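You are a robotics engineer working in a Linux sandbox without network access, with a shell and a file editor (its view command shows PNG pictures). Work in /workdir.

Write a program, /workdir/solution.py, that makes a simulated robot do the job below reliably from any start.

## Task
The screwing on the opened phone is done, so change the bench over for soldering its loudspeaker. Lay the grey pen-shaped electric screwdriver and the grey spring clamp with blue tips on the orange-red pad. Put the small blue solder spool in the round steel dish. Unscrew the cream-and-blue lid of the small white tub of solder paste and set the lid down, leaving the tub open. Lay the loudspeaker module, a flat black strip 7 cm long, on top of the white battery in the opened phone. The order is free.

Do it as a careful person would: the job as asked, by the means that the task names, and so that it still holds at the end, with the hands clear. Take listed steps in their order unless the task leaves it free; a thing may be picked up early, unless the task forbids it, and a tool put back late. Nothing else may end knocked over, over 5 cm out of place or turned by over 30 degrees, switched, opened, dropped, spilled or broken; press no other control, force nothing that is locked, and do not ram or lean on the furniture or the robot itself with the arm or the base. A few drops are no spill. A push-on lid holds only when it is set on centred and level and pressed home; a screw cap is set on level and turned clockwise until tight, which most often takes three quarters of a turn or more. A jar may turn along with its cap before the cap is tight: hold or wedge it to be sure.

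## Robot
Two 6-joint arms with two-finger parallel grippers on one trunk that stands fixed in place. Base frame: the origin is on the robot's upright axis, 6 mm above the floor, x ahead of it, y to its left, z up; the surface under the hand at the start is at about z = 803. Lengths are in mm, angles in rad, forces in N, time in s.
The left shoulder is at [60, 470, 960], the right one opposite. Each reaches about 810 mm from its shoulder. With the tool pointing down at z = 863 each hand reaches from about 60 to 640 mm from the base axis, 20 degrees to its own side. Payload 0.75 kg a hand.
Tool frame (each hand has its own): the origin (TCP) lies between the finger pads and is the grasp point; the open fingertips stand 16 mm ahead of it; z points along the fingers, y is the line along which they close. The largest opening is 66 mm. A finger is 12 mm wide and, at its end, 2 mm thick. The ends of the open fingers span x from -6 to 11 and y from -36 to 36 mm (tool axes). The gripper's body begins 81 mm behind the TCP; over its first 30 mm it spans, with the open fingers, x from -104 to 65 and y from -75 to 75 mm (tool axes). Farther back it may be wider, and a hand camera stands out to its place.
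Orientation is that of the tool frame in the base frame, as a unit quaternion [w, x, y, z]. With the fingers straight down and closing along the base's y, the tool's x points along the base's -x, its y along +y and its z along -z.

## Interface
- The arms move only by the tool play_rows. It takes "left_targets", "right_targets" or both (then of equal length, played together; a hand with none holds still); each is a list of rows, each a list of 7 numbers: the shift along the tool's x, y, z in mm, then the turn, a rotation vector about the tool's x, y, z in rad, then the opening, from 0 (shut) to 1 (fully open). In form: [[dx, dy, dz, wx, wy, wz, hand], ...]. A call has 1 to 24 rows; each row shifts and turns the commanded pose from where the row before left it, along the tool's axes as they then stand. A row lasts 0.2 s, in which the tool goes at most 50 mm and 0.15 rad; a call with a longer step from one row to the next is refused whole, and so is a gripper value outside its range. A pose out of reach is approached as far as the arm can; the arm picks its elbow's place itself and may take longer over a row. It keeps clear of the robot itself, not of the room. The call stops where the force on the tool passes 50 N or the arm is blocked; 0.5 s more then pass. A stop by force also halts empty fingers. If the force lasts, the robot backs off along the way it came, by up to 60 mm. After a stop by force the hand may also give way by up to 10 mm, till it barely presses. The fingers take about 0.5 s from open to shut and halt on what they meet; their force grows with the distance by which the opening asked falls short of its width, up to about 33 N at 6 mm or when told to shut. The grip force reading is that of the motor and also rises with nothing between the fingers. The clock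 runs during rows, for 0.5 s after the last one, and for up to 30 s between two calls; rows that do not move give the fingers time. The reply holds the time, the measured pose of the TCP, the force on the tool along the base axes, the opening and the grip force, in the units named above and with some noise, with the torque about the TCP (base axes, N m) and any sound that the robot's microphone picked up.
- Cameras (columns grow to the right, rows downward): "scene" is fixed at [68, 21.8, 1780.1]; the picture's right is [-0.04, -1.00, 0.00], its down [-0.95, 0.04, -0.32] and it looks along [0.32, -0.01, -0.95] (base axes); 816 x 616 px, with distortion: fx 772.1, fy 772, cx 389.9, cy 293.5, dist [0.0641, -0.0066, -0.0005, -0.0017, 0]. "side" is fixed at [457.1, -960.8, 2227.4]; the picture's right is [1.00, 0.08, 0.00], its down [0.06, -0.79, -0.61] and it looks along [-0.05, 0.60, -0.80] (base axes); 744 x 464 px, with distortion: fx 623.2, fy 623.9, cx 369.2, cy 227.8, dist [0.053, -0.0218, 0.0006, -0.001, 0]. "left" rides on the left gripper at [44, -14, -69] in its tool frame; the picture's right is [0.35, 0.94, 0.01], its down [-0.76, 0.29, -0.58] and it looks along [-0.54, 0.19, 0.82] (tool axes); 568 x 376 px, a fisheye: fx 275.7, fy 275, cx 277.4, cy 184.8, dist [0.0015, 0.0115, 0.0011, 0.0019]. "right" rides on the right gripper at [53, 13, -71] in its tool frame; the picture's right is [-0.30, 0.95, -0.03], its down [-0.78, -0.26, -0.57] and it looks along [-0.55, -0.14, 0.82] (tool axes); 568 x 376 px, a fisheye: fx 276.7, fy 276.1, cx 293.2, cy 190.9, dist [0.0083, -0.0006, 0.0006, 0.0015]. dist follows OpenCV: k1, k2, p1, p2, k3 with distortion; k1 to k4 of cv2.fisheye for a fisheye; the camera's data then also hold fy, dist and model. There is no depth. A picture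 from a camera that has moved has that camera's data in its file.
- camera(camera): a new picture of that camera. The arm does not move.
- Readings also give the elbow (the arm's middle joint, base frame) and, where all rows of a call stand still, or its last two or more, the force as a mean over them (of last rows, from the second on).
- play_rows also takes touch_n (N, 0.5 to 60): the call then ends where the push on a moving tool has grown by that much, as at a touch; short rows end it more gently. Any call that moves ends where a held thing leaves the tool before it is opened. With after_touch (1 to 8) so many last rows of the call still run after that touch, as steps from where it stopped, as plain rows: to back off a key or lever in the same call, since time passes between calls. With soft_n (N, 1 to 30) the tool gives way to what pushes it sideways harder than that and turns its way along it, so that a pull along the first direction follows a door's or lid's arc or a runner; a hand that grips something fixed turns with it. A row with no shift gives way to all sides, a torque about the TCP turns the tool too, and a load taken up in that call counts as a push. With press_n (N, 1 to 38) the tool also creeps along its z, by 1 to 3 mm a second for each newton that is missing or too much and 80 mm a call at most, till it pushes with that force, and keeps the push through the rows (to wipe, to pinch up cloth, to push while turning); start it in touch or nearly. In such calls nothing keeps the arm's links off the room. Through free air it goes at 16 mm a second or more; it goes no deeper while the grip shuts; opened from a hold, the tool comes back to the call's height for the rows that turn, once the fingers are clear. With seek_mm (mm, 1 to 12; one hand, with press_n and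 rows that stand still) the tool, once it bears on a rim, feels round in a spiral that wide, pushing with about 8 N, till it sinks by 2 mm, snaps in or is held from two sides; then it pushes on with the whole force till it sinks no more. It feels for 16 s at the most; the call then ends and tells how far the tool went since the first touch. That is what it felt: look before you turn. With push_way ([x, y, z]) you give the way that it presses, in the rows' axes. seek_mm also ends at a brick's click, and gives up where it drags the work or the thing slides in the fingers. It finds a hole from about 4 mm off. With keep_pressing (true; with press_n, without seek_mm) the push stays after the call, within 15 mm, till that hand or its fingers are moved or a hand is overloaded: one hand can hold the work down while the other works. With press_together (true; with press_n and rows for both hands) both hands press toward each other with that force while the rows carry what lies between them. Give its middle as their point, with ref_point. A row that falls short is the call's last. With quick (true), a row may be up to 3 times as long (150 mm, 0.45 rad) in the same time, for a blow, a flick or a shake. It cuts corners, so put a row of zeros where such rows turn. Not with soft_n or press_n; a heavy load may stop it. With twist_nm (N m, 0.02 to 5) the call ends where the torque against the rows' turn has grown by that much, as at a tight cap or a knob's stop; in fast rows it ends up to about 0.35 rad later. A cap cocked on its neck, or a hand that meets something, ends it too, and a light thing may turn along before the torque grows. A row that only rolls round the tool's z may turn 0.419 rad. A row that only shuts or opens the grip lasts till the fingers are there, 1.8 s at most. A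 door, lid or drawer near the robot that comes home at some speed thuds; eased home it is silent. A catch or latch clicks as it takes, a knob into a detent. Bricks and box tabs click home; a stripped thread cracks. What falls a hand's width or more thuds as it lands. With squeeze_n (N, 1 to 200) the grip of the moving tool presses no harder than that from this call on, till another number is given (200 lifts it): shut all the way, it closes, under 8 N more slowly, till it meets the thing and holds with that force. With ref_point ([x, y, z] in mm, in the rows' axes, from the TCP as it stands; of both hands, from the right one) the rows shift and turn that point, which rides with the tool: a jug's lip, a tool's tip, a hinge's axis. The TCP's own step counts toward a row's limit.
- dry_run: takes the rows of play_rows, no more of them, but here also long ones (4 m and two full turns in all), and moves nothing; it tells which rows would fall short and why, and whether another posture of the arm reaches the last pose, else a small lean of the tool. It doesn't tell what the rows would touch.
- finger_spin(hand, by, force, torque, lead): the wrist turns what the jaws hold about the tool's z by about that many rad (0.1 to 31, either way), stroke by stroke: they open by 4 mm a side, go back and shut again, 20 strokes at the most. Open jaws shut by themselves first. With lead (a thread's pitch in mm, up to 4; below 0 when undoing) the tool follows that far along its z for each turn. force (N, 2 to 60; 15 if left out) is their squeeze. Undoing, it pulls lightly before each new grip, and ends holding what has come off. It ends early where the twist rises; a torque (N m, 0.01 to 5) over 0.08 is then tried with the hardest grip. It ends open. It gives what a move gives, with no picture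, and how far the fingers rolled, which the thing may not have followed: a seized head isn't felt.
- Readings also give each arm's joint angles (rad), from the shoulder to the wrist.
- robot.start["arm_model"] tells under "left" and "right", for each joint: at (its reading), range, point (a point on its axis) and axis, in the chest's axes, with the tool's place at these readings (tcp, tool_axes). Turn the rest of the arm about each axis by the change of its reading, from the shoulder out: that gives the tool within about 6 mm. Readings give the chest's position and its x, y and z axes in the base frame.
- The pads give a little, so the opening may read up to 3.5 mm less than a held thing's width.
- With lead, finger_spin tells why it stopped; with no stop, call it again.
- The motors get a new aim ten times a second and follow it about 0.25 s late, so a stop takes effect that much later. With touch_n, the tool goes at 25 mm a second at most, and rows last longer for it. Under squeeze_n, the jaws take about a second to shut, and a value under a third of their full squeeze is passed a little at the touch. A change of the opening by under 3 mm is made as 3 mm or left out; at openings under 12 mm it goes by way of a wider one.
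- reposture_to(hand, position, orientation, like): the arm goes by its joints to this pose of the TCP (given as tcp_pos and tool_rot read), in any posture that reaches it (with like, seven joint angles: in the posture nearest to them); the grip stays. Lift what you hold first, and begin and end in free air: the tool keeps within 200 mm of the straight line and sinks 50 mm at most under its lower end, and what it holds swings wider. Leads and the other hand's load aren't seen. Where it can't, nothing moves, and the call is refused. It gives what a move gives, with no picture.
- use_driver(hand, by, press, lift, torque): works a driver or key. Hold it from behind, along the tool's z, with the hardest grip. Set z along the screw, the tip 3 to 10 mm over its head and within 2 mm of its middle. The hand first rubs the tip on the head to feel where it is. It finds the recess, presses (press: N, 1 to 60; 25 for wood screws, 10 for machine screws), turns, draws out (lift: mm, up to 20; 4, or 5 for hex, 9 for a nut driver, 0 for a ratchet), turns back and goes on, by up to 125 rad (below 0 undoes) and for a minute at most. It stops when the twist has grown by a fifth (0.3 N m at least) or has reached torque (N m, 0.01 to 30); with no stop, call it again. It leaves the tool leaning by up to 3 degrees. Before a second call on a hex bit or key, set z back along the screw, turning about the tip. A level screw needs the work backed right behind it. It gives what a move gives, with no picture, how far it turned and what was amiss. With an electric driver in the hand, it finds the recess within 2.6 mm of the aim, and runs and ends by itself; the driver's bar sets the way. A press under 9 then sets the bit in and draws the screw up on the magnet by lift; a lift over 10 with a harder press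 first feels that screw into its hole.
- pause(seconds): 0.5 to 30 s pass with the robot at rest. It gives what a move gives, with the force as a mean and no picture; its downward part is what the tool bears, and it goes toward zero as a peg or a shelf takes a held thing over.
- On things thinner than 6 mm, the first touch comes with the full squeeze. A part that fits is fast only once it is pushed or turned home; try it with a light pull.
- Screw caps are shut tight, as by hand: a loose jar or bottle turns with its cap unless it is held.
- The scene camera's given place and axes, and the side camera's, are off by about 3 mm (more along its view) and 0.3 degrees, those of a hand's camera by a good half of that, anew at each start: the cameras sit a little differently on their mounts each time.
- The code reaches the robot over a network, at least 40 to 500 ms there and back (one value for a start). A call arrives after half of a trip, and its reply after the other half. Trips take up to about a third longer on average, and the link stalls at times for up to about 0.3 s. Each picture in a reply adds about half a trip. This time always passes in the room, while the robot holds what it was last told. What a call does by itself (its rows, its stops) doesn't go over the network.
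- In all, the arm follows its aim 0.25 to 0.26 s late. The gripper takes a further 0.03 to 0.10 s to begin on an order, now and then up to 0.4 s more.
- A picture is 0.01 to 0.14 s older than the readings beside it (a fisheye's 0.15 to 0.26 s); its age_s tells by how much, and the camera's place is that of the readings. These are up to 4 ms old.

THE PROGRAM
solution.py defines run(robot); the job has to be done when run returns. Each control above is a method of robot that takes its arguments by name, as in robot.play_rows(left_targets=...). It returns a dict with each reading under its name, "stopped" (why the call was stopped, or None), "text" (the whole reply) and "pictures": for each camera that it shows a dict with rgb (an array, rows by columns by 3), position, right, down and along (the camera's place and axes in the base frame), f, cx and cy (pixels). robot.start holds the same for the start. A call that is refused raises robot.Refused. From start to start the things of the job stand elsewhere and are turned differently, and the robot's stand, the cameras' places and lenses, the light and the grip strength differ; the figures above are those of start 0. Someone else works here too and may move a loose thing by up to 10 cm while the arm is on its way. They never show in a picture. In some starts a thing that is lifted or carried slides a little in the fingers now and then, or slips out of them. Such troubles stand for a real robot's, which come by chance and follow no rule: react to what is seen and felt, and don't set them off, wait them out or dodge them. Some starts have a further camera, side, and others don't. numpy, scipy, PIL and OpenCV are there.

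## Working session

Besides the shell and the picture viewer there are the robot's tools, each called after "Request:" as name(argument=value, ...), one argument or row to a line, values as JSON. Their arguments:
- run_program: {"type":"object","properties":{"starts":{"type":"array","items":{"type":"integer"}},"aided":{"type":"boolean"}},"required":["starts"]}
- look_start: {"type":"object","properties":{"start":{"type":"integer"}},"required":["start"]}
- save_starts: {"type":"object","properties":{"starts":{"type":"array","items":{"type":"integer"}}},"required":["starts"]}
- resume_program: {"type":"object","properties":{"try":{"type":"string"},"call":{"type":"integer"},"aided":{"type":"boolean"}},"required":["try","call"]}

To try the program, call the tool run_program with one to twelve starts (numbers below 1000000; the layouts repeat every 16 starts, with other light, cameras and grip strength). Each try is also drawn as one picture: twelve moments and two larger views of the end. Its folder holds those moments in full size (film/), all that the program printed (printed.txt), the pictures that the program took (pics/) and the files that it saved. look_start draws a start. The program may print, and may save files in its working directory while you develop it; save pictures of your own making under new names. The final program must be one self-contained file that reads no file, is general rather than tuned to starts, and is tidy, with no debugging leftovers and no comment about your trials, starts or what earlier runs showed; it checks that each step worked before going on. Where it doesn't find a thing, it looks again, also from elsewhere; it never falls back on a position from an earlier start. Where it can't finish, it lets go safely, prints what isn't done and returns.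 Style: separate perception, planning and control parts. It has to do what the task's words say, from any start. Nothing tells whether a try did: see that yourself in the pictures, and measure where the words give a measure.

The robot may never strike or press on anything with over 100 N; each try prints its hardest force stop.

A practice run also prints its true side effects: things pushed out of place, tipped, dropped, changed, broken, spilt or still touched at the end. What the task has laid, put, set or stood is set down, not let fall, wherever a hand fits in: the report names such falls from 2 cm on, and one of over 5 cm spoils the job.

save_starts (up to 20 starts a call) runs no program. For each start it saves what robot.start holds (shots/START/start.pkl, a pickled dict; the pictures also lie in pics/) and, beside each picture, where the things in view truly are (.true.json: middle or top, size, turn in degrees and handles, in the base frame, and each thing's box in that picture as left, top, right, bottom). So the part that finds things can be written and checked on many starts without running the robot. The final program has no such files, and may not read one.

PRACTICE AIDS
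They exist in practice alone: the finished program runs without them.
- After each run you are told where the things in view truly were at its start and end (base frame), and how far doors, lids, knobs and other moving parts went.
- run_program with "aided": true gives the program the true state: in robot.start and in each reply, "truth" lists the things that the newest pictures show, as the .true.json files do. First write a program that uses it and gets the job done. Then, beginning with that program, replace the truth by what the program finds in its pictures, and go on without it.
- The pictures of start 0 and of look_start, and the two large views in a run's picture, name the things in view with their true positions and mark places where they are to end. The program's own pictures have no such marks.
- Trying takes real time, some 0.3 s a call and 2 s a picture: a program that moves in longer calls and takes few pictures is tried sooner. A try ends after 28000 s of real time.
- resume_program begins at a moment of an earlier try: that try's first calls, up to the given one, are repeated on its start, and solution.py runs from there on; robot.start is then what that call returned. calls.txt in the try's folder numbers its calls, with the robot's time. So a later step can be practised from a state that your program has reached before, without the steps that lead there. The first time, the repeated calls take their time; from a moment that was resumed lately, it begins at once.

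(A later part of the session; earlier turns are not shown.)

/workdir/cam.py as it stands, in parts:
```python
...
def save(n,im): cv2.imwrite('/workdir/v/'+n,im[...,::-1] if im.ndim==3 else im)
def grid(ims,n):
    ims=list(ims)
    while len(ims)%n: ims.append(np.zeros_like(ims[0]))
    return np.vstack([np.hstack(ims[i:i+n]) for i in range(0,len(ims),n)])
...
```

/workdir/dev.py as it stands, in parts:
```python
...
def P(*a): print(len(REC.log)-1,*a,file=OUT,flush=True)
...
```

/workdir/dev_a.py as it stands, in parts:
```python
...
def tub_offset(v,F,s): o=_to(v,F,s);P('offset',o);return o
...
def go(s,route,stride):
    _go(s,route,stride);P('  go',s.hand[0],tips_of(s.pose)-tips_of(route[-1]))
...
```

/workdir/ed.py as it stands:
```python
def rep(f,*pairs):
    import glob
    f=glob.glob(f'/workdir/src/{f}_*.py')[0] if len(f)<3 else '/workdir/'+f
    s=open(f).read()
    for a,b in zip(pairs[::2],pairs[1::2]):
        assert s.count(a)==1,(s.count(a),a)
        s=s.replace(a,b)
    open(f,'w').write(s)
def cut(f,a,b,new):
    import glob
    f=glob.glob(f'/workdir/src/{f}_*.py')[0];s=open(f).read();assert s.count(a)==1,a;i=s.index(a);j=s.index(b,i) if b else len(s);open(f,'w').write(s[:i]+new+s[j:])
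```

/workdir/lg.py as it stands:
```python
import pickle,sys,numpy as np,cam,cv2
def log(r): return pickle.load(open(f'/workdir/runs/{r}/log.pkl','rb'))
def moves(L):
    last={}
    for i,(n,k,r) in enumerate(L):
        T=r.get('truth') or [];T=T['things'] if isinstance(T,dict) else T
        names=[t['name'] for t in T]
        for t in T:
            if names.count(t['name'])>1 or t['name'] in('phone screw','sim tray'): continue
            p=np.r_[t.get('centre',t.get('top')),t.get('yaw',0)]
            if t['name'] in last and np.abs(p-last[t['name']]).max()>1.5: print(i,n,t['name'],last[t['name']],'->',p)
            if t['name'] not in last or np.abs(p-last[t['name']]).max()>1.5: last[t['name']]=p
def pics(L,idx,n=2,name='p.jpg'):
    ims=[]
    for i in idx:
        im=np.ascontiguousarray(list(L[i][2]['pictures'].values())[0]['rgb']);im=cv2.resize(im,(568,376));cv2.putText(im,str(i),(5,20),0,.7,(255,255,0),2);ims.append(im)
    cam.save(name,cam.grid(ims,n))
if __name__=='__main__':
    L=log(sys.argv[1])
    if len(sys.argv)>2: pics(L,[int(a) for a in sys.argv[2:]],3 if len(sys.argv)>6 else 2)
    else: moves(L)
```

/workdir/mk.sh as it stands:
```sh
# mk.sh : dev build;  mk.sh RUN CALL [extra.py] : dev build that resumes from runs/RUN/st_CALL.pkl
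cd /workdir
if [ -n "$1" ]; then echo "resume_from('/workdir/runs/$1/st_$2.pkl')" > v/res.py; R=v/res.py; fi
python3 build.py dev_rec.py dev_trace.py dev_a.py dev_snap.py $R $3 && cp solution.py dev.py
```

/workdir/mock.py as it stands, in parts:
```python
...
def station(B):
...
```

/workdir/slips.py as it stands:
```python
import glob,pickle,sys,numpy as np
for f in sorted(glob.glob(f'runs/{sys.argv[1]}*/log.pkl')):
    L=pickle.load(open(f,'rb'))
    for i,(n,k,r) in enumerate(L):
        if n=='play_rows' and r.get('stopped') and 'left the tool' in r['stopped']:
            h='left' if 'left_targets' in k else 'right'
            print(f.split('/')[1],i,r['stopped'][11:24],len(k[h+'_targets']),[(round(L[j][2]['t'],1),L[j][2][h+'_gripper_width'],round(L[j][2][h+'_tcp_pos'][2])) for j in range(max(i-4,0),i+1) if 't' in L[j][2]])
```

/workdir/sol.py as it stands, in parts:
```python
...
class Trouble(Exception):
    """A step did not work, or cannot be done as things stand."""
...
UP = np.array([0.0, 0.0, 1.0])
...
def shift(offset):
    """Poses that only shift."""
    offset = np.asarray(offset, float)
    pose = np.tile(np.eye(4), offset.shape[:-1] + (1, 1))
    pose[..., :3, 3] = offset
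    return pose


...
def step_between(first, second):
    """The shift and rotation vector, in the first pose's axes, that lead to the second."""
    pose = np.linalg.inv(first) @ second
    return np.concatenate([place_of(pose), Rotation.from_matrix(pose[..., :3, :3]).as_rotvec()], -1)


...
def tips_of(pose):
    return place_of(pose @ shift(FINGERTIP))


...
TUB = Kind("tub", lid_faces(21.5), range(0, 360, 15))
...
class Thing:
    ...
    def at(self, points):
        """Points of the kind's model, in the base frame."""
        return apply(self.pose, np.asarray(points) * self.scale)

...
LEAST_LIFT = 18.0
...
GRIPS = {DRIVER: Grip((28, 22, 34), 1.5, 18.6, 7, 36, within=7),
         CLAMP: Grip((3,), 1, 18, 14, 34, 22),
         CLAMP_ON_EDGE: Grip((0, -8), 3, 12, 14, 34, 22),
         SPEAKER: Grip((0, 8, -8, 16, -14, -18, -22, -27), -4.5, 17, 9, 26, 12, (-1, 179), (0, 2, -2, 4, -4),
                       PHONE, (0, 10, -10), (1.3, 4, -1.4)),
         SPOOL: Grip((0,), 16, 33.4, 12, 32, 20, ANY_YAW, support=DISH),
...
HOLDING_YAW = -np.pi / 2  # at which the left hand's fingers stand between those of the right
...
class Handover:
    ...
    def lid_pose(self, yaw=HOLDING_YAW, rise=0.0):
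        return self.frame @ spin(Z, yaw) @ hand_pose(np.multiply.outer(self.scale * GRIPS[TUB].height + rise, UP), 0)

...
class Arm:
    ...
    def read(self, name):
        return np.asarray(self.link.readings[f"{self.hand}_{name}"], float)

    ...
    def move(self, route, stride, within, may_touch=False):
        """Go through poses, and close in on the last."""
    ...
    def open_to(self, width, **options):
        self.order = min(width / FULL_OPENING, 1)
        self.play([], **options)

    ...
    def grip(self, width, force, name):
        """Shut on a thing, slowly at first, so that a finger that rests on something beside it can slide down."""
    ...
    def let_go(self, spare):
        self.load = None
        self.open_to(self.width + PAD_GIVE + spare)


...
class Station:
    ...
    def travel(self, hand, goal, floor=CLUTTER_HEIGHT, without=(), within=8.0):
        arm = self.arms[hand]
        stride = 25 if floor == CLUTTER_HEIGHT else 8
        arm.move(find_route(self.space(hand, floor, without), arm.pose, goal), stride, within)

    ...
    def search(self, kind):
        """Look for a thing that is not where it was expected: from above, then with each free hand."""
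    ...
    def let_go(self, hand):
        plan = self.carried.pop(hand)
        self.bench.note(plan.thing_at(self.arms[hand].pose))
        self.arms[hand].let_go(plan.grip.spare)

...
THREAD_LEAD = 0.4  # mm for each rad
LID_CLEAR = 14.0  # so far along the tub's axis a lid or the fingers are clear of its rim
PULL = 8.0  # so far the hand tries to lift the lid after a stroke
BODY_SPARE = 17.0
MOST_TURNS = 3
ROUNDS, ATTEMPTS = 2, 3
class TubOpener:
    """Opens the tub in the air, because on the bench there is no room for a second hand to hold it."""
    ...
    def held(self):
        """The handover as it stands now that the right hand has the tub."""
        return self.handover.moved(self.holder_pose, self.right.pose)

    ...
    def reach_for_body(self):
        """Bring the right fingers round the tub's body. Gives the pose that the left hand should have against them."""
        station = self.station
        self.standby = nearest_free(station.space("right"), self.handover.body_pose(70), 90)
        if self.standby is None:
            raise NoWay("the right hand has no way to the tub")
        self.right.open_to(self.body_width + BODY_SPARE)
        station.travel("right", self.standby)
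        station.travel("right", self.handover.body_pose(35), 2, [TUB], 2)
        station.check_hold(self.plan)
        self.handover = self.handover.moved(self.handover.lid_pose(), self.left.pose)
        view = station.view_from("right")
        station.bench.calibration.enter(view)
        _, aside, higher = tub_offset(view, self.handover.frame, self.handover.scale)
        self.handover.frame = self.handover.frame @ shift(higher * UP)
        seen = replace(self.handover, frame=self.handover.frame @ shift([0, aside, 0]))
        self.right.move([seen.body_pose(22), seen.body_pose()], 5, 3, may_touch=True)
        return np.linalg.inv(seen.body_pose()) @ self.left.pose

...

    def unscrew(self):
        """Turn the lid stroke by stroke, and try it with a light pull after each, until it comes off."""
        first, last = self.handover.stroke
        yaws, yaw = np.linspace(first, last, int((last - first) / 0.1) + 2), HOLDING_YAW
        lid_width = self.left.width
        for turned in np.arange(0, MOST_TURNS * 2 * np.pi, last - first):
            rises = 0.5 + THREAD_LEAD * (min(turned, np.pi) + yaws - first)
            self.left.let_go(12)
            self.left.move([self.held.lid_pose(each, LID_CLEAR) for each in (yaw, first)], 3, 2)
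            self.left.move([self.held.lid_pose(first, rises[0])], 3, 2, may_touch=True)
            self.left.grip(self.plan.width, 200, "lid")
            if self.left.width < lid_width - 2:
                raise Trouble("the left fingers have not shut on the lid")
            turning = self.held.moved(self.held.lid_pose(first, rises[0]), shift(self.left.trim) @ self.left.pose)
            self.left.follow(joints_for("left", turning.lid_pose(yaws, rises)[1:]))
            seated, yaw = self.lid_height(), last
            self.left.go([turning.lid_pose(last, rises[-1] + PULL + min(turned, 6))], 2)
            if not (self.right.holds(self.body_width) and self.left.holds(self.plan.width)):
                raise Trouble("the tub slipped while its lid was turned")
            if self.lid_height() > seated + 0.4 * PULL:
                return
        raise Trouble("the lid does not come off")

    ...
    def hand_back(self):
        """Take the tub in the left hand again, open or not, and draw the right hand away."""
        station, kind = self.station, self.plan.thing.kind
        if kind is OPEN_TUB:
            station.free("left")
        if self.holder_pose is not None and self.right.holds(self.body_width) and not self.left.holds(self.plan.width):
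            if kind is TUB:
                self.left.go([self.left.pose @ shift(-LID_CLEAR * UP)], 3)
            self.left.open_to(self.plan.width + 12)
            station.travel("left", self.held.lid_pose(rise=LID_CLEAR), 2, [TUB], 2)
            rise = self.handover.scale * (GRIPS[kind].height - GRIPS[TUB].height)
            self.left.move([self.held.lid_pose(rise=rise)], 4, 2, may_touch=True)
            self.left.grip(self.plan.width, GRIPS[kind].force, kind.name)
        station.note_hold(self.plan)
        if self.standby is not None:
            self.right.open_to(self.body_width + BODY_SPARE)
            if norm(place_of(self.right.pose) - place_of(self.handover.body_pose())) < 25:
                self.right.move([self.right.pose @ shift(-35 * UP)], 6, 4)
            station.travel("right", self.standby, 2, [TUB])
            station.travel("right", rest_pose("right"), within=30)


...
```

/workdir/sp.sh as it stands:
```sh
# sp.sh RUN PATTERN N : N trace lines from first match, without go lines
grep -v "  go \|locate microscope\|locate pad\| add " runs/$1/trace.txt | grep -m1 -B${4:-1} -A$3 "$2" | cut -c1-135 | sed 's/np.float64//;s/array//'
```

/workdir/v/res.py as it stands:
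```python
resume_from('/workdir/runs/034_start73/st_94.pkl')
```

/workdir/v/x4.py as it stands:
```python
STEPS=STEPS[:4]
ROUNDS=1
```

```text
truly, at the start (base frame, mm): electric screwdriver middle [394.0, -98.0, 814.0], turned -81.0 degrees; heat pad middle [526.0, -20.0, 820.0], turned -88.0 degrees; solder spool middle [316.0, 209.0, 818.0], turned -118.0 degrees; parts dish top [322.0, 319.0, 806.0], turned -102.0 degrees; solder paste tub middle [337.0, 145.0, 813.0], turned -100.0 degrees; loudspeaker module middle [356.0, 82.0, 806.0], turned 2.0 degrees; phone battery middle [331.0, -13.0, 812.0], turned -84.0 degrees; spring clamp middle [328.0, -241.0, 811.0], turned -3.0 degrees; red test probe middle [385.0, 77.0, 1027.0], turned 105.0 degrees; microscope head middle [429.0, 87.0, 1155.0], slid to -0.0 (shut -21.0, open 21.0); focus knob middle [512.0, 130.0, 1155.0], turned to -0.0 degrees (shut -150.0, open 150.0); tighten button middle [394.0, -95.0, 824.0], slid to -0.0 (shut 0.0, open 1.0); loosen button middle [397.0, -111.0, 824.0], slid to -0.0 (shut 0.0, open 1.0); opened phone middle [332.0, -26.0, 812.0], turned -84.0 degrees; padded envelope middle [337.0, -46.0, 805.0], turned -99.0 degrees; screwdriver bit middle [380.0, -14.0, 815.0], turned to 0.0 degrees (shut 0.0, open 360.0)
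truly, at the end (base frame, mm): electric screwdriver middle [524.0, -26.0, 830.0], turned -131.0 degrees; heat pad middle [526.0, -20.0, 820.0], turned -88.0 degrees; solder spool middle [334.0, 309.0, 822.0], turned -117.0 degrees; parts dish top [327.0, 315.0, 806.0], turned -103.0 degrees; solder paste tub middle [337.0, 143.0, 813.0], turned -100.0 degrees; loudspeaker module middle [330.0, -15.0, 816.0], turned 91.0 degrees; phone battery middle [329.0, -13.0, 812.0], turned -84.0 degrees; spring clamp middle [566.0, -51.0, 827.0], turned -132.0 degrees; spray trigger middle [335.0, -449.0, 816.0], turned to -0.0 degrees (shut 0.0, open 22.0); alcohol sprayer middle [349.0, -404.0, 821.0], turned 4.0 degrees; long driver bit middle [310.0, -348.0, 806.0], turned -35.0 degrees; cotton bud middle [331.0, -337.0, 806.0], turned -26.0 degrees; pliers arm middle [452.0, -501.0, 809.0], turned to -0.0 degrees (shut 0.0, open 28.0); orange pliers middle [446.0, -490.0, 808.0], turned -3.0 degrees; parts dish middle [327.0, 315.0, 815.0], turned -103.0 degrees; 9 V battery middle [482.0, -596.0, 830.0], turned -78.0 degrees
truly, parts that move: microscope head slides from -21 (shut) to 21 (open) mm: -0 at the start, -0 to -0 on the way, -0 at the end; focus knob turns from -150 (shut) to 150 (open) degrees: -0 at the start, -0 to -0 on the way, -0 at the end; tighten button slides from 0 (shut) to 1 (open) mm: -0 at the start, -0 to -0 on the way, -0 at the end; loosen button slides from 0 (shut) to 1 (open) mm: -0 at the start, -0 to -0 on the way, -0 at the end; screwdriver bit turns from 0 (shut) to 360 (open) degrees: 0 at the start, 0 to 0 on the way, 0 at the end; spray trigger turns from 0 (shut) to 22 (open) degrees: -0 at the start, -0 to -0 on the way, -0 at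 the end; pliers arm turns from 0 (shut) to 28 (open) degrees: -0 at the start, -0 to -0 on the way, -0 at the end; sprung jaw slides from 0 (shut) to 16 (open) mm: -0 at the start, -0 to -0 on the way, -0 at the end
The bench is changed over.

start 91: the program ran to its end; ended at 573 s after 199 calls; force stops 0; side effects: none; picture: runs/037_start91/film.png
truly, at the start (base frame, mm): electric screwdriver middle [431.0, -121.0, 726.0], turned -82.0 degrees; heat pad middle [550.0, -54.0, 732.0], turned -89.0 degrees; solder spool middle [358.0, 78.0, 731.0], turned 5.0 degrees; parts dish top [370.0, 249.0, 720.0], turned -101.0 degrees; solder paste tub middle [374.0, 150.0, 726.0], turned -89.0 degrees; loudspeaker module middle [399.0, 40.0, 720.0], turned 1.0 degrees; phone battery middle [376.0, -43.0, 725.0], turned -85.0 degrees; spring clamp middle [369.0, -248.0, 724.0], turned -4.0 degrees; flat screwdriver middle [478.0, 251.0, 741.0], turned -86.0 degrees; red test probe middle [426.0, 35.0, 917.0], turned 114.0 degrees; sprung jaw middle [480.0, 207.0, 729.0], slid to -0.0 (shut 0.0, open 14.0); parts dish middle [370.0, 249.0, 728.0], turned -101.0 degrees; blank card middle [472.0, 235.0, 718.0], turned -89.0 degrees; tub lid middle [374.0, 150.0, 736.0], turned -70.0 degrees; wire offcut middle [423.0, 182.0, 719.0], turned -141.0 degrees; focus knob middle [540.0, 81.0, 1031.0], turned to -0.0 degrees (shut -150.0, open 150.0)
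truly, at the end (base frame, mm): electric screwdriver middle [543.0, -61.0, 741.0], turned -131.0 degrees; heat pad middle [550.0, -53.0, 732.0], turned -89.0 degrees; solder spool middle [366.0, 256.0, 735.0], turned 22.0 degrees; parts dish top [370.0, 249.0, 720.0], turned -101.0 degrees; solder paste tub middle [374.0, 146.0, 726.0], turned -90.0 degrees; loudspeaker module middle [375.0, -42.0, 728.0], turned -74.0 degrees; phone battery middle [377.0, -43.0, 725.0], turned -85.0 degrees; spring clamp middle [588.0, -76.0, 738.0], turned -130.0 degrees; spray trigger middle [371.0, -433.0, 727.0], turned to -0.0 degrees (shut 0.0, open 22.0); alcohol sprayer middle [384.0, -393.0, 731.0], turned 4.0 degrees; long driver bit middle [347.0, -381.0, 719.0], turned -62.0 degrees; cotton bud middle [363.0, -374.0, 720.0], turned -71.0 degrees; pliers arm middle [476.0, -482.0, 722.0], turned to 0.0 degrees (shut 0.0, open 28.0); orange pliers middle [471.0, -473.0, 721.0], turned -4.0 degrees; 9 V battery middle [506.0, -556.0, 741.0], turned -112.0 degrees; white cable middle [466.0, -365.0, 723.0]
truly, parts that move: sprung jaw slides from 0 (shut) to 14 (open) mm: -0 at the start, -0 to -0 on the way, -0 at the end; focus knob turns from -150 (shut) to 150 (open) degrees: -0 at the start, -0 to -0 on the way, -0 at the end; microscope head slides from -19 (shut) to 19 (open) mm: -0 at the start, -0 to -0 on the way, -0 at the end; tighten button slides from 0 (shut) to 1 (open) mm: -0 at the start, -0 to -0 on the way, -0 at the end; loosen button slides from 0 (shut) to 1 (open) mm: -0 at the start, -0 to -0 on the way, -0 at the end; spray trigger turns from 0 (shut) to 22 (open) degrees: -0 at the start, -0 to -0 on the way, -0 at the end; pliers arm turns from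 0 (shut) to 28 (open) degrees: 0 at the start, 0 to 0 on the way, 0 at the end; clamp arm turns from 0 (shut) to 26 (open) degrees: -0 at the start, -0 to -0 on the way, -0 at the end
The bench is changed over.
```

```bash
cd /workdir && export OMP_NUM_THREADS=1; awk '/STEP open/{f=1} f' runs/037_start89/trace.txt | grep -v "locate micro\|locate pad\| add " | sed 's/np.float64//' | cut -c1-130 | head -64; python3 slips.py 037
```

```text
94 STEP open the tub and set its lid down
96   go r [-1.2  2.1 -3.2]
96  move r 1 [ 298.8 -477.9  996.8] miss [-1.2  2.1 -3.2] 0.6 F [ 3.7  1.8 -7.8] w 65.9
98   go l [ 0.5  1.2 -3. ]
98  move l 1 [359.2 183.7 773.8] miss [ 0.5  1.2 -3. ] 0.3 F [-8.6  9.6  4.8] w 65.9
100  locate tub ['l'] (array([359.1, 182.7, 728.8]), 270, 0.892, 0.92) 0.6s
100 approach tub left cost 1 [-0.  -0.  13.8] yaw -100 pitch 0 goal [359.1 182.7 728.8]
102   go l [-0.4 -0.  -1.8]
102  move l 1 [358.7 182.7 758.9] miss [-0.4 -0.  -1.8] 0.5 F [0.4 0.1 5.5] w 44.5
103   go l [ 0.3 -0.8 -2. ]
103  move l 1 [359.4 182.  740.6] miss [ 0.3 -0.8 -2. ] 0.4 F [ 2.3 -4.2  5.5] w 44.5
104  grip ((34.238312300461196), 200, 'tub') 32.5 23.9 [359.  182.4 739.5]
105   go l [ 0.7  0.6 -1.8]
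105  move l 1 [359.7 183.  755.7] miss [ 0.7  0.6 -1.8] 0.4 F [ -0.5   0.5 -10.1] w 32.5
105 take 
106   go l [ 1.2 -0.5 -1.7]
106  move l 1 [337.6 154.5 771.8] miss [ 1.2 -0.5 -1.7] 0.6 F [12.6 -7.1 -9.2] w 32.5
106 HO [338.5 147.3 760.1] [  96.5   31.9 -150.    30. ]
109   go r [ 2.2 -1.2  0.4]
109  move r 1 [346.9  91.2 794.8] miss [ 2.2 -1.2  0.4] 0.4 F [-10.3 -13.5   6.7] w 48.1
110   go r [ 1.6 -0.4 -1.6]
111   go r [-0.3  0.1 -1.8]
111  move r 1 [341.  122.  774.1] miss [-0.3  0.1 -1.8] 0.7 F [ 12.7  14.5 -12.1] w 48.1
113 offset [0.  0.5 4.5]
114   go r [ 2.1 -0.   0.4]
114  move r 2 [339.2 153.7 761.6] miss [ 2.1 -0.   0.4] 0.8 F [-10.3 -17.8   8. ] w 48.1
116   go l [-2.8  0.3 -3.4]
117   go l [ 0.3 -0.7 -0.8]
117  move l 1 [339.8 153.8 771.4] miss [ 0.3 -0.7 -0.8] 0.3 F [-3.4 -0.1 -8.7] w 32.5
118  grip ((31.206795065524528), 200, 'tub') 29.6 24.4 [339.6 155.1 762. ]
121   go l [ 0.7  0.1 -3.2]
122   go l [2.  0.2 0.3]
123   go l [-0.2 -0.5  0.2]
123  move l 1 [339.6 155.2 772. ] miss [-0.2 -0.5  0.2] 0.3 F [  9.8  -7.1 -12.1] w 32.5
124  grip ((31.206795065524528), 200, 'tub') 29.6 24.4 [339.1 154.8 760.5]
124 holder [ 5.7  0.4 -0.7]
126   go l [-1.2 -0.6 -0.7]
126  move l 2 [336.7 164.4 786.8] miss [-1.2 -0.6 -0.7] 0.2 F [ 9.2 -6.8 -8.2] w 46.4
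127   go l [-0.7  1.2 -3.8]
128   go l [ 1.3 -0.5  1.7]
128  move l 1 [340.2 157.6 777.8] miss [ 1.3 -0.5  1.7] 0.2 F [ 0.2 -1.3 -7.9] w 46.4
129 TROUBLE the left hand missed the lid
130   go l [ 0.9 -0.6  0.3]
132   go l [-0.4 -0.2 -3.1]
133   go l [-0.4 -0.4  1.2]
133  move l 1 [336.5 164.8 787.6] miss [-0.4 -0.4  1.2] 0.5 F [ 7.1 -7.5 -9.9] w 46.0
134   go l [-1.3  1.  -3.5]
135   go l [0.2 0.2 0.8]
135  move l 1 [338.1 158.  775.3] miss [0.2 0.2 0.8] 0.5 F [-2.9  1.7 -9.2] w 46.0
136 TROUBLE the left hand missed the tub
140   go r [-1.3 -0.3 -4.5]
140  move r 1 [340.4 118.7 772.2] miss [-1.3 -0.3 -4.5] 0.6 F [ 10.3  17.6 -11.7] w 39.7
142   go l [ 1.7 -0.5 -2.8]
142  move l 1 [301.7 479.5 997.2] miss [ 1.7 -0.5 -2.8] 0.5 F [  0.1   0.8 -10.5] w 65.5
144   go r [-3.5  0.1 -1.8]
144  move r 1 [ 296.5 -479.9  998.2] miss [-3.5  0.1 -1.8] 0.7 F [ 2.6  0.7 -9.3] w 65.7
145  locate open tub ['s'] None 0.2s
147   go l [-0.   0.8 -2.4]
147  move l 2 [340.6 151.6 774.3] miss [-0.   0.8 -2.4] 0.2 F [-10.5  14.2   2.6] w 65.5
149  locate tub ['l'] (array([338.7, 146. , 728.9]), 286, 0.89, 0.92) 0.6s
149 approach tub left cost 3 [ 0.  -0.  13.8] yaw -100 pitch 0 goal [359.1 190.7 728.8]
151   go l [-0.4  0.6 -3. ]
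152   go l [ 0.  -1.  -0.3]
152  move l 1 [338.8 145.  760.4] miss [ 0.  -1.  -0.3] 0.5 F [-2.1  4.4 -9.5] w 44.5
037_start79 68 row 10 (right 23 [(214.5, 24.4, 798), (217.1, 24.1, 766), (219.1, 14.5, 766), (221.6, 14.5, 796), (224.8, 0.0, 797)]
037_start87 85 row 8 (right  9 [(244.4, 30.6, 773), (246.1, 30.6, 758), (248.6, 30.6, 728), (250.9, 15.6, 727), (253.4, 0.0, 757)]
```

```bash
cd /workdir && export OMP_NUM_THREADS=1; grep -H "offset" runs/02[59]*/trace.txt runs/03[3467]*/trace.txt | sed 's/runs.//; s/.trace.txt//; s/ offset//; s/_start/:/; s/  */ /g' | tr '\n' ';' ; grep -ln "tub_offset" t*.py; grep -n "offset\|'HO'" dev_a.py dev_trace.py | cut -c1-260; python3 - <<'E'
from lg import *
ims=[]
for r,i in (('037_start89',113),('034_start73',114),('034_start73',189),('034_start75',132)):
    im=np.ascontiguousarray(log(r)[i][2]['pictures']['right']['rgb'][60:230,170:426]);im=cv2.resize(im,None,fx=2.3,fy=2.3,interpolation=cv2.INTER_CUBIC);cv2.putText(im,f'{r} {i}',(5,20),0,.6,(255,255,0),2);ims.append(im)
cam.save('p.jpg',cam.grid(ims,2))
E
```

```text
025:34:113 [ 0. -1.5 1.5];025:35:117 [ 0. -4.5 1.5];025:36:115 [0. 3.5 1. ];025:37:112 [-0. -0.5 2. ];025:38:122 [-0. 1. 2.];025:39:121 [ 0. -0.5 1. ];025:40:109 [0. 0. 1.5];025:41:116 [ 0. -0.5 0.5];025:42:118 [-0. 2. 0.5];025:43:114 [-0. 0.5 0.5];029:44:129 [ 0. -2. 0.5];029:45:129 [ 0. -1. -1.5];029:46:122 [ 0. -1.5 -2. ];029:47:120 [ 0. -3.5 -1. ];029:48:115 [ 0. -2.5 2. ];029:49:147 [ 0. -1.5 -3.5];029:50:116 [ 0. -0.5 0. ];029:51:114 [ 0. -2.5 1. ];029:52:112 [0. 0. 1.5];029:53:116 [0. 0. 2.];029:54:113 [ 0. 2. -1.];029:55:116 [0. 0. 2.5];033:56:108 [ 0. -0.5 0. ];033:57:115 [0. 1. 3.];033:58:122 [ 0. -1. 2.];033:59:114 [ 0. -1. 0.];033:60:113 [ 0. -1.5 2.5];033:61:114 [ 0. -1. 2.5];033:62:117 [ 0. -3.5 1.5];033:63:112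 [ 0. -0.5 2. ];033:64:114 [0. 0.5 2. ];033:65:110 [ 0. -2. 1.];033:66:111 [ 0. -1.5 0. ];033:67:118 [ 0. -1.5 3. ];034:68:112 [0. 1. 0.];034:69:118 [0. 0.5 2. ];034:70:116 [0. 2. 1.];034:71:112 [0. 0.5 1. ];034:72:111 [0. 0. 2.5];034:73:114 [ 0. -0.5 4. ];034:73:189 [ 0. 2. -0.5];034:73:242 [0. 2. 0.5];034:74:112 [ 0. -1. 4.];034:75:132 [ 0. 0. -0.5];034:76:114 [ 0. -1. 1.5];034:77:117 [ 0. -1. -0.5];034:78:115 [ 0. -4. 3.];034:80:114 [ 0. -1.5 1.5];036:73:19 [0. 1.5 2. ];036:73:76 [0. 1.5 1. ];037:79:127 [ 0. -0.5 -1.5];037:81:112 [ 0. -2. 0.5];037:82:112 [ 0. -1.5 0.5];037:83:113 [ 0. -2. -1.];037:84:109 [0. 0. 0.];037:85:114 [ 0. -0.5 -1. ];037:86:117 [0. 1. 0.];037:87:128 [ 0. 1.5 -2.5];037:88:112 [ 0. 1.5 -3.5];037:89:113 [0. 0.5 4.5];037:89:165 [0. 0. 2.5];037:90:117 [0. 0.5 3.5];037:91:117 [ 0. -1. 1.];t29.py
dev_a.py:10:    H=s.handover;P('HO',place_of(H.frame),np.degrees([yaw_of(H.frame),np.arccos(H.frame[2,2]),*H.stroke]));_ho(s);P('holder',tips_of(np.linalg.inv(s.held.frame)@s.right.pose))
dev_a.py:12:_to=tub_offset
dev_a.py:13:def tub_offset(v,F,s): o=_to(v,F,s);P('offset',o);return o
```

View /workdir/v/p.jpg

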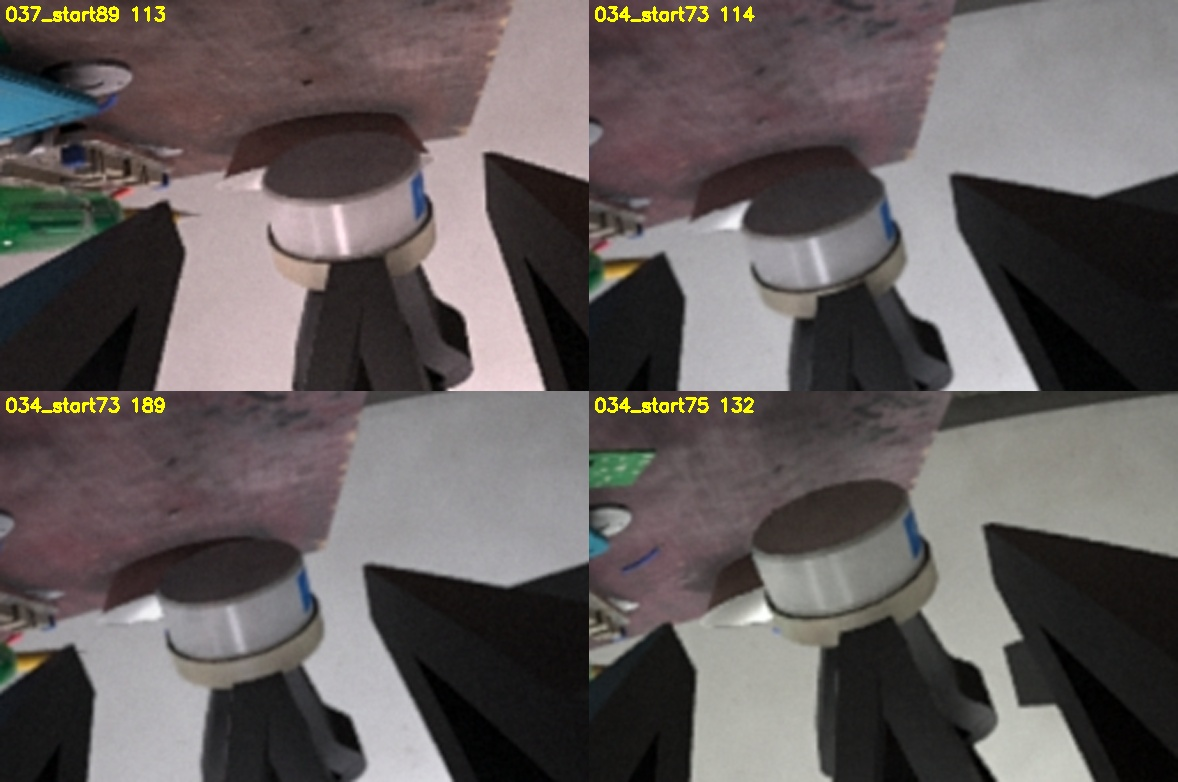

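```bash
cd /workdir && export OMP_NUM_THREADS=1; cat dev_a.py | cut -c1-240 | head -14; grep -n "rel" dev_trace.py | cut -c1-240; cat > t62.py <<'E'
import glob,re,sys,numpy as np
V=lambda s:np.array([float(x) for x in re.findall(r'-?\d+\.?\d*',s)])
R=[]
for f in sorted(sum((glob.glob(f'runs/{p}*/trace.txt') for p in sys.argv[1:]),[])):
    T=open(f).read()
    for part in T.split('approach tub')[1:]:
        m=re.search(r"grip \(np.float64\((.*?)\), 200, 'tub'\) (\S+) \S+ \[(.*?)\]",part);o=re.search(r'offset \[(.*?)\]',part);h=re.search(r'holder \[(.*?)\]',part)
        if not(m and o and h): continue
        s=float(m[1])/38.4;z0=V(re.search(r'goal \[(.*?)\]',part)[1])[2];d=15.5*s-(V(m[3])[2]-z0)
        rel=[V(x)[2]-15.5*s for x in re.findall(r'rel \[(.*?)\]',part)];w=[float(x)-float(m[2]) for x in re.findall(r"'lid'\) (\S+)",part)]
        R.append([int(f.split('start')[1].split('/')[0]),s,d,V(o[1])[2],V(o[1])[2]-d,V(h[1])[2],*(rel+[np.nan]*4)[:4],len(rel)/2,min(w+[9])])
R=np.array(R);np.set_printoptions(precision=1,suppress=True,linewidth=150,threshold=9999)
print('start s deeper seen seen-deeper holder rel..., strokes, dw');print(np.nanmean(R,0),np.nanstd(R,0));R[:,1]*=100
k=np.nan_to_num(R[:,6],nan=3)+R[:,4];print(R[np.argsort(k)][np.r_[0:8,-10:0]]);print(np.corrcoef(R[:,2],R[:,3])[0,1]);print(R[R[:,10]>2])
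E
python3 t62.py 029 033 034 036 037
```

```text
FOL=[];_f=Arm.follow
def follow(s,way):
    a=dict(h=s.hand,i=len(REC.log),q0=s.read_joints(),way=s.calibration.read_joints(s.hand,way),w=s.order);_f(s,way);FOL.append(dict(a,q1=s.read_joints()))
Arm.follow=follow
_lh=TubOpener.lid_height
def lh(s): P(' rel',tips_of(np.linalg.inv(s.held.frame)@s.left.pose),s.left.width,s.right.width);return _lh(s)
TubOpener.lid_height=lh
_ho=TubOpener.hand_over
def ho(s):
    H=s.handover;P('HO',place_of(H.frame),np.degrees([yaw_of(H.frame),np.arccos(H.frame[2,2]),*H.stroke]));_ho(s);P('holder',tips_of(np.linalg.inv(s.held.frame)@s.right.pose))
TubOpener.hand_over=ho
_to=tub_offset
def tub_offset(v,F,s): o=_to(v,F,s);P('offset',o);return o
_go=Arm.go
15:    elif n=='approach': L=np.linalg.inv(r.thing.pose)@r.grasp;P('approach',a[0].name,r.hand,'cost',round(r.cost),tips_of(L),'yaw',round(np.degrees(yaw_of(L))),'pitch',round(np.degrees(np.arccos(-L[2,2]))),'goal',r.thing_at(r.release).pla
start s deeper seen seen-deeper holder rel..., strokes, dw
[68.3  0.9  1.6  0.9 -0.7  0.1  2.8  3.2  4.2 16.9  1.8  0.2] [13.6  0.1  1.4  1.8  1.   0.8  1.   2.1  1.1  1.5  0.5  1.3]
[[ 87.   88.3  -0.5  -2.5  -2.    0.    1.    1.4   4.7  15.8   2.    0. ]
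 [ 84.   98.8   1.9   0.   -1.9   1.4   1.1   1.1   2.4  16.3   2.    0.4]
 [ 45.   98.2   0.9  -1.5  -2.4   1.5   2.1   2.3   4.7  16.1   2.    0.4]
 [ 71.   88.4   1.4   1.   -0.4   0.5   0.2   0.1   3.8  16.4   2.    0. ]
 [ 68.   99.    1.4   0.   -1.4   1.3   1.3   1.5   4.   14.9   2.    0.3]
 [ 82.   91.    2.8   0.5  -2.3  -0.5   2.2   2.2   5.4  16.6   2.    0.4]
 [ 54.   86.8   0.4  -1.   -1.4  -0.2   1.4   1.3   3.7  15.9   2.    0. ]
 [ 49.   96.1  -2.   -3.5  -1.5  -0.3   1.8   1.9   4.   17.5   2.    0.2]
 [ 89.   89.    1.3   2.5   1.2   0.8   2.5   2.6   3.8  18.8   2.    0.2]
 [ 91.   88.5   1.8   1.   -0.8   0.3   4.8   5.1   3.5  13.3   2.    0. ]
 [ 73.   88.8   3.    4.    1.   -0.2   nan   nan   nan   nan   0.    0. ]
 [ 57.   89.2   1.8   3.    1.2   0.5   2.9   3.2   3.5  19.2   2.    0. ]
 [ 73.   89.5  -0.3   0.5   0.8  -0.6   3.3  12.9   nan   nan   1.    0. ]
 [ 74.   99.4   3.1   4.    0.9  -1.3   3.4   3.6   3.6  15.3   2.    0.3]
 [ 89.   89.2   3.1   4.5   1.4  -0.7   nan   nan   nan   nan   0.    9. ]
 [ 53.  100.6   3.1   2.   -1.1  -1.4   5.5   5.4   6.1  20.3   2.    0.4]
 [ 73.   88.8   1.5   2.    0.5   0.5   4.1   nan   nan   nan   0.5   0.3]
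 [ 90.   99.2   2.2   3.5   1.3  -1.3   3.5   3.3   3.8  17.4   2.   -0.3]]
0.8262082774624503
[]
```

```bash
cd /workdir && export OMP_NUM_THREADS=1 OPENBLAS_NUM_THREADS=1; python3 - <<'E'
from ed import *
rep('i','''        _, aside, higher = tub_offset(view, self.handover.frame, self.handover.scale)
        self.handover.frame = self.handover.frame @ shift(higher * UP)
        seen = replace(self.handover, frame=self.handover.frame @ shift([0, aside, 0]))
''','''        offset = tub_offset(view, self.handover.frame, self.handover.scale)
        seen = replace(self.handover, frame=self.handover.frame @ shift(offset))
        gripped_deeper = self.plan.thing.at(GRIPS[TUB].height * UP)[Z] - tips_of(self.plan.grasp)[Z]
        self.handover.frame = self.handover.frame @ shift(min(gripped_deeper, offset[Z] + 1) * UP)
''','''    def unscrew(self):
''','''    def grip_top(self, kind, yaw, rise):
        """Shut the left fingers on the held tub from above; again and deeper, if they come to be too high."""
        for deeper in (0, 0.7, 1.5, 3):
            self.left.move([self.held.lid_pose(yaw, rise - deeper)], 3, 2, may_touch=True)
            with suppress(Trouble):
                self.left.grip(self.plan.width, GRIPS[kind].force, kind.name)
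                if step_between(self.left.pose, self.held.lid_pose(yaw, rise))[Z] < 2.3:
                    return
            self.left.open_to(self.plan.width + LID_SPARE)
        raise Trouble(f"the left fingers get no hold of the {kind.name}")

    def unscrew(self):
''','''            rises = 0.5 + THREAD_LEAD * (min(turned, np.pi) + yaws - first)
            self.left.let_go(12)
''','''            rises = THREAD_LEAD * (min(turned, np.pi) + yaws - first) - 0.5
            self.left.let_go(LID_SPARE)
''','''            self.left.move([self.held.lid_pose(first, rises[0])], 3, 2, may_touch=True)
            self.left.grip(self.plan.width, 200, "lid")
''','''            self.grip_top(TUB, first, rises[0])
''','''            self.left.open_to(self.plan.width + 12)
            station.travel("left", self.held.lid_pose(rise=LID_CLEAR), 2, [TUB], 2)
            rise = self.handover.scale * (GRIPS[kind].height - GRIPS[TUB].height)
            self.left.move([self.held.lid_pose(rise=rise)], 4, 2, may_touch=True)
            self.left.grip(self.plan.width, GRIPS[kind].force, kind.name)
''','''            self.left.open_to(self.plan.width + LID_SPARE)
            try:
                station.travel("left", self.held.lid_pose(rise=LID_CLEAR), 2, [TUB], 2)
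                self.grip_top(kind, HOLDING_YAW, self.handover.scale * (GRIPS[kind].height - GRIPS[TUB].height))
            except Trouble:
                self.right.go([shift(-LEAST_LIFT * UP) @ self.right.pose], 3)  # so that the tub does not fall
                raise
''','BODY_SPARE = 17.0\n','LID_SPARE, BODY_SPARE = 12.0, 17.0  # by so much wider the fingers open\n')
E
cat >> dev_a.py <<'E'
_gt=TubOpener.grip_top
def gt(s,k,y,r): _gt(s,k,y,r);P('top',k.name,step_between(s.left.pose,s.held.lid_pose(y,r))[:3])
TubOpener.grip_top=gt
E
sh mk.sh 037_start89 94 v/x4.py
```

```text
(no output)
```

Request:
resume_program(
  try="037_start89",
  call=94,
  aided=true,
)

```text
start 89: the program ran to its end; ended at 453 s after 76 calls; force stops 0; side effects: none; picture: runs/038_start89/film.png
truly, at the start (base frame, mm): electric screwdriver middle [430.0, -87.0, 737.0], turned -76.0 degrees; heat pad middle [542.0, -8.0, 742.0], turned -84.0 degrees; solder spool middle [344.0, 109.0, 741.0], turned 122.0 degrees; parts dish top [348.0, 295.0, 730.0], turned -88.0 degrees; solder paste tub middle [363.0, 181.0, 736.0], turned -91.0 degrees; loudspeaker module middle [382.0, 72.0, 730.0], turned 6.0 degrees; phone battery middle [367.0, -15.0, 735.0], turned -80.0 degrees; spring clamp middle [380.0, -226.0, 733.0], turned 4.0 degrees; microscope head middle [448.0, 82.0, 1043.0], slid to -0.0 (shut -19.0, open 19.0); red test probe middle [409.0, 69.0, 928.0], turned 96.0 degrees; focus knob middle [519.0, 126.0, 1043.0], turned to -0.0 degrees (shut -150.0, open 150.0); tighten button middle [430.0, -84.0, 746.0], slid to -0.0 (shut 0.0, open 1.0); loosen button middle [433.0, -98.0, 745.0], slid to -0.0 (shut 0.0, open 1.0); heat-shrink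 sleeve middle [501.0, -93.0, 747.0], turned -123.0 degrees; lint-free wipe middle [388.0, -167.0, 731.0], its own corners [[345.0, -143.0, 728.0], [357.0, -206.0, 728.0], [432.0, -191.0, 728.0], [420.0, -132.0, 728.0]], 100% lying open; padded envelope middle [375.0, -44.0, 729.0], turned -95.0 degrees
truly, at the end (base frame, mm): electric screwdriver middle [541.0, -9.0, 752.0], turned -132.0 degrees; heat pad middle [542.0, -7.0, 742.0], turned -84.0 degrees; solder spool middle [342.0, 283.0, 745.0], turned 145.0 degrees; parts dish top [347.0, 291.0, 730.0], turned -88.0 degrees; solder paste tub middle [363.0, 180.0, 736.0], turned -91.0 degrees; loudspeaker module middle [382.0, 72.0, 730.0], turned 6.0 degrees; phone battery middle [367.0, -15.0, 735.0], turned -80.0 degrees; spring clamp middle [572.0, -38.0, 748.0], turned -123.0 degrees; spray trigger middle [402.0, -405.0, 739.0], turned to -0.0 degrees (shut 0.0, open 22.0); alcohol sprayer middle [411.0, -364.0, 743.0], turned 8.0 degrees; long driver bit middle [372.0, -316.0, 730.0], turned -30.0 degrees; parts dish middle [347.0, 291.0, 738.0], turned -88.0 degrees; cotton bud middle [391.0, -305.0, 730.0], turned -21.0 degrees; 9 V battery middle [525.0, -516.0, 751.0], turned -119.0 degrees; pliers arm middle [510.0, -443.0, 732.0], turned to -0.0 degrees (shut 0.0, open 28.0); orange pliers middle [504.0, -435.0, 731.0], turned 2.0 degrees
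truly, parts that move: microscope head slides from -19 (shut) to 19 (open) mm: -0 at the start, -0 to -0 on the way, -0 at the end; focus knob turns from -150 (shut) to 150 (open) degrees: -0 at the start, -0 to -0 on the way, -0 at the end; tighten button slides from 0 (shut) to 1 (open) mm: -0 at the start, -0 to -0 on the way, -0 at the end; loosen button slides from 0 (shut) to 1 (open) mm: -0 at the start, -0 to -0 on the way, -0 at the end; spray trigger turns from 0 (shut) to 22 (open) degrees: -0 at the start, -0 to -0 on the way, -0 at the end; pliers arm turns from 0 (shut) to 28 (open) degrees: -0 at the start, -0 to -0 on the way, -0 at the end; sprung jaw slides from 0 (shut) to 14 (open) mm: -0 at the start, -0 to -0 on the way, -0 at the end; clamp arm turns from 0 (shut) to 26 (open) degrees: -0 at the start, -0 to -0 on the way, -0 at the end
The bench is changed over.
```

```bash
cd /workdir && grep "offset\|holder\|top \|rel \|grip\|TROUBLE" runs/038_start89/trace.txt | sed 's/np.float64//' | cut -c1-110; cat mock.py | head -50; ls v/bench*.pkl
```

```text
11  grip ((34.192691459799455), 200, 'tub') 32.5 24.3 [357.2 183.6 740.2]
19 offset [ 0.  -0.5  3.5]
25  grip ((31.165213570129715), 200, 'tub') 29.6 24.7 [338.6 152.7 759.1]
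25 holder [ 5.1 -1.3  0.1]
31  grip ((34.192691459799455), 200, 'tub') 32.7 24.3 [336.9 155.2 770.7]
31 top tub [ 0.4 -1.4 -1.7]
33  rel [-1.  -2.4 13.9] 32.7 29.6
34  rel [-1.  -2.5 14. ] 32.7 29.6
41  grip ((34.192691459799455), 200, 'tub') 32.7 24.4 [337.  159.1 777.2]
41 top tub [ 2.1 -1.5  2. ]
43  rel [ 0.2 -1.1 18.2] 32.7 29.6
44  rel [-5.  -2.9 32.1] 32.7 29.6
60  grip ((34.192691459799455), 20, 'open tub') 30.2 18.4 [337.7 154.5 770.7]
60 top open tub [-0.2  0.6  0.5]
# ideal robot + fake perception: exercises planning and the job's logic offline
from t16 import *
import sol,traceback,io,contextlib
class Mock:
    Refused=KeyError
    def __init__(s): s.T={h:rest_pose(h) for h in HANDS};s.w={h:66. for h in HANDS};s.n=s.rows=0;s.obj=0;s.start=s.read()
    def read(s):
        r=dict(text='',stopped=None,pictures={h:dict(position=[0,0,0]) for h in HANDS})
        for h in HANDS: r.update({h+'_tcp_pos':place_of(s.T[h]),h+'_joint angles':np.insert(joints_for(h,s.T[h]),2,0),h+'_force':np.zeros(3),h+'_gripper_width':s.w[h]})
        return r
    def pause(s,**k): return s.read()
    def camera(s,camera): return dict(pictures={camera:None})
def station(B):
    R=Mock();S=Station.__new__(Station);S.link=Link(R);S.bench=B;S.carried={};S.placed=set();S.within_grasp={};S.homes={};S.faint=set();B.first_views=B.views;B.last_known=dict(B.things);C=Calibration()
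    S.arms={h:Arm(S.link,h,C) for h in HANDS};S.worst={};S.loads={}
    for h,a in S.arms.items():
        a.camera=apply(B.calibration.mounts[h],[0,0,0])-9*UP
        def follow(way,a=a):
            a.aim=way[-1];R.T[a.hand]=tool_pose(a.hand,way[-1]);R.n+=1;R.rows+=len(way);S.link.readings=R.read()
            if a.hand in S.carried:
                p=S.carried[a.hand];Q=np.array([p.thing_at(x).place for x in tool_pose(a.hand,way)]);n=p.thing.kind.name[:4];o=S.loads.get(n,(999,0,0))
                S.loads[n]=(min(o[0],round(apply(np.linalg.inv(B.front),Q)[:,0].min())),max(o[1],round(Q[:,2].max()-B.height)),o[2]+len(way))
            g=S.space(a.hand,None).gaps(way).min(0)
            for k,v in (('trunk',g[0]),('scope',g[1:10].min())): S.worst[k]=min(S.worst.get(k,99),round(v))
        def open_to(w,a=a,**k): a.order=w/66;R.w[a.hand]=w or R.obj;S.link.readings=R.read()
        def grip(w,f,n,a=a): R.obj=w-2;a.open_to(0)
        a.follow,a.open_to,a.grip,a.view_of=follow,open_to,grip,lambda p:None
    S.look=lambda h:None;S.recognise=lambda k,v:B.things[k];B.calibration.enter=lambda v:None
    sol.tub_offset=lambda *a:np.zeros(3);S.view_from=lambda h:None
    S.look_from_above=lambda:[S.rest(h) for h in HANDS if S.arms[h].load is None]
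    def search(k): raise Trouble('search '+k.name)
    S.search=search
    tk=S.take
    def take(p):
        L=np.linalg.inv(p.thing.pose)@p.grasp;S.worst['last']=(p.hand,round(tips_of(L)[0]),round(np.degrees(yaw_of(L))),round(np.degrees(np.arcsin(L[0,2]))),round(p.cost));return tk(p)
    S.take=take
    return S,R
def job(s):
    B=load(s);S,R=station(B);o=f'{s}:'
    for st in STEPS:
        t=time.time()
        try: st.do(S);o+=f' {st.is_done(S)} {time.time()-t:.0f}s'
        except Trouble as e: o+=f' [{e} '+' '.join(f'{f.name}:{f.lineno}' for f in traceback.extract_tb(e.__traceback__)[2:])+']';[S.free(h) for h in HANDS]
    [S.rest(h) for h in HANDS];print(o.replace(' True',''),R.n,R.rows,*S.worst.values(),' '.join(f'{k}{v}'.replace(' ','') for k,v in S.loads.items()),flush=True)
if __name__=='__main__':
    from multiprocessing import Pool
    with Pool(2) as P: P.map(job,[int(a) if a.isdigit() else a for a in sys.argv[1:]] or S)
v/bench1.pkl
v/bench10.pkl
v/bench12.pkl
v/bench14.pkl
v/bench15.pkl
v/bench2.pkl
v/bench3.pkl
v/bench4.pkl
v/bench5.pkl
v/bench7.pkl
v/bench8.pkl
v/bench9.pkl
```

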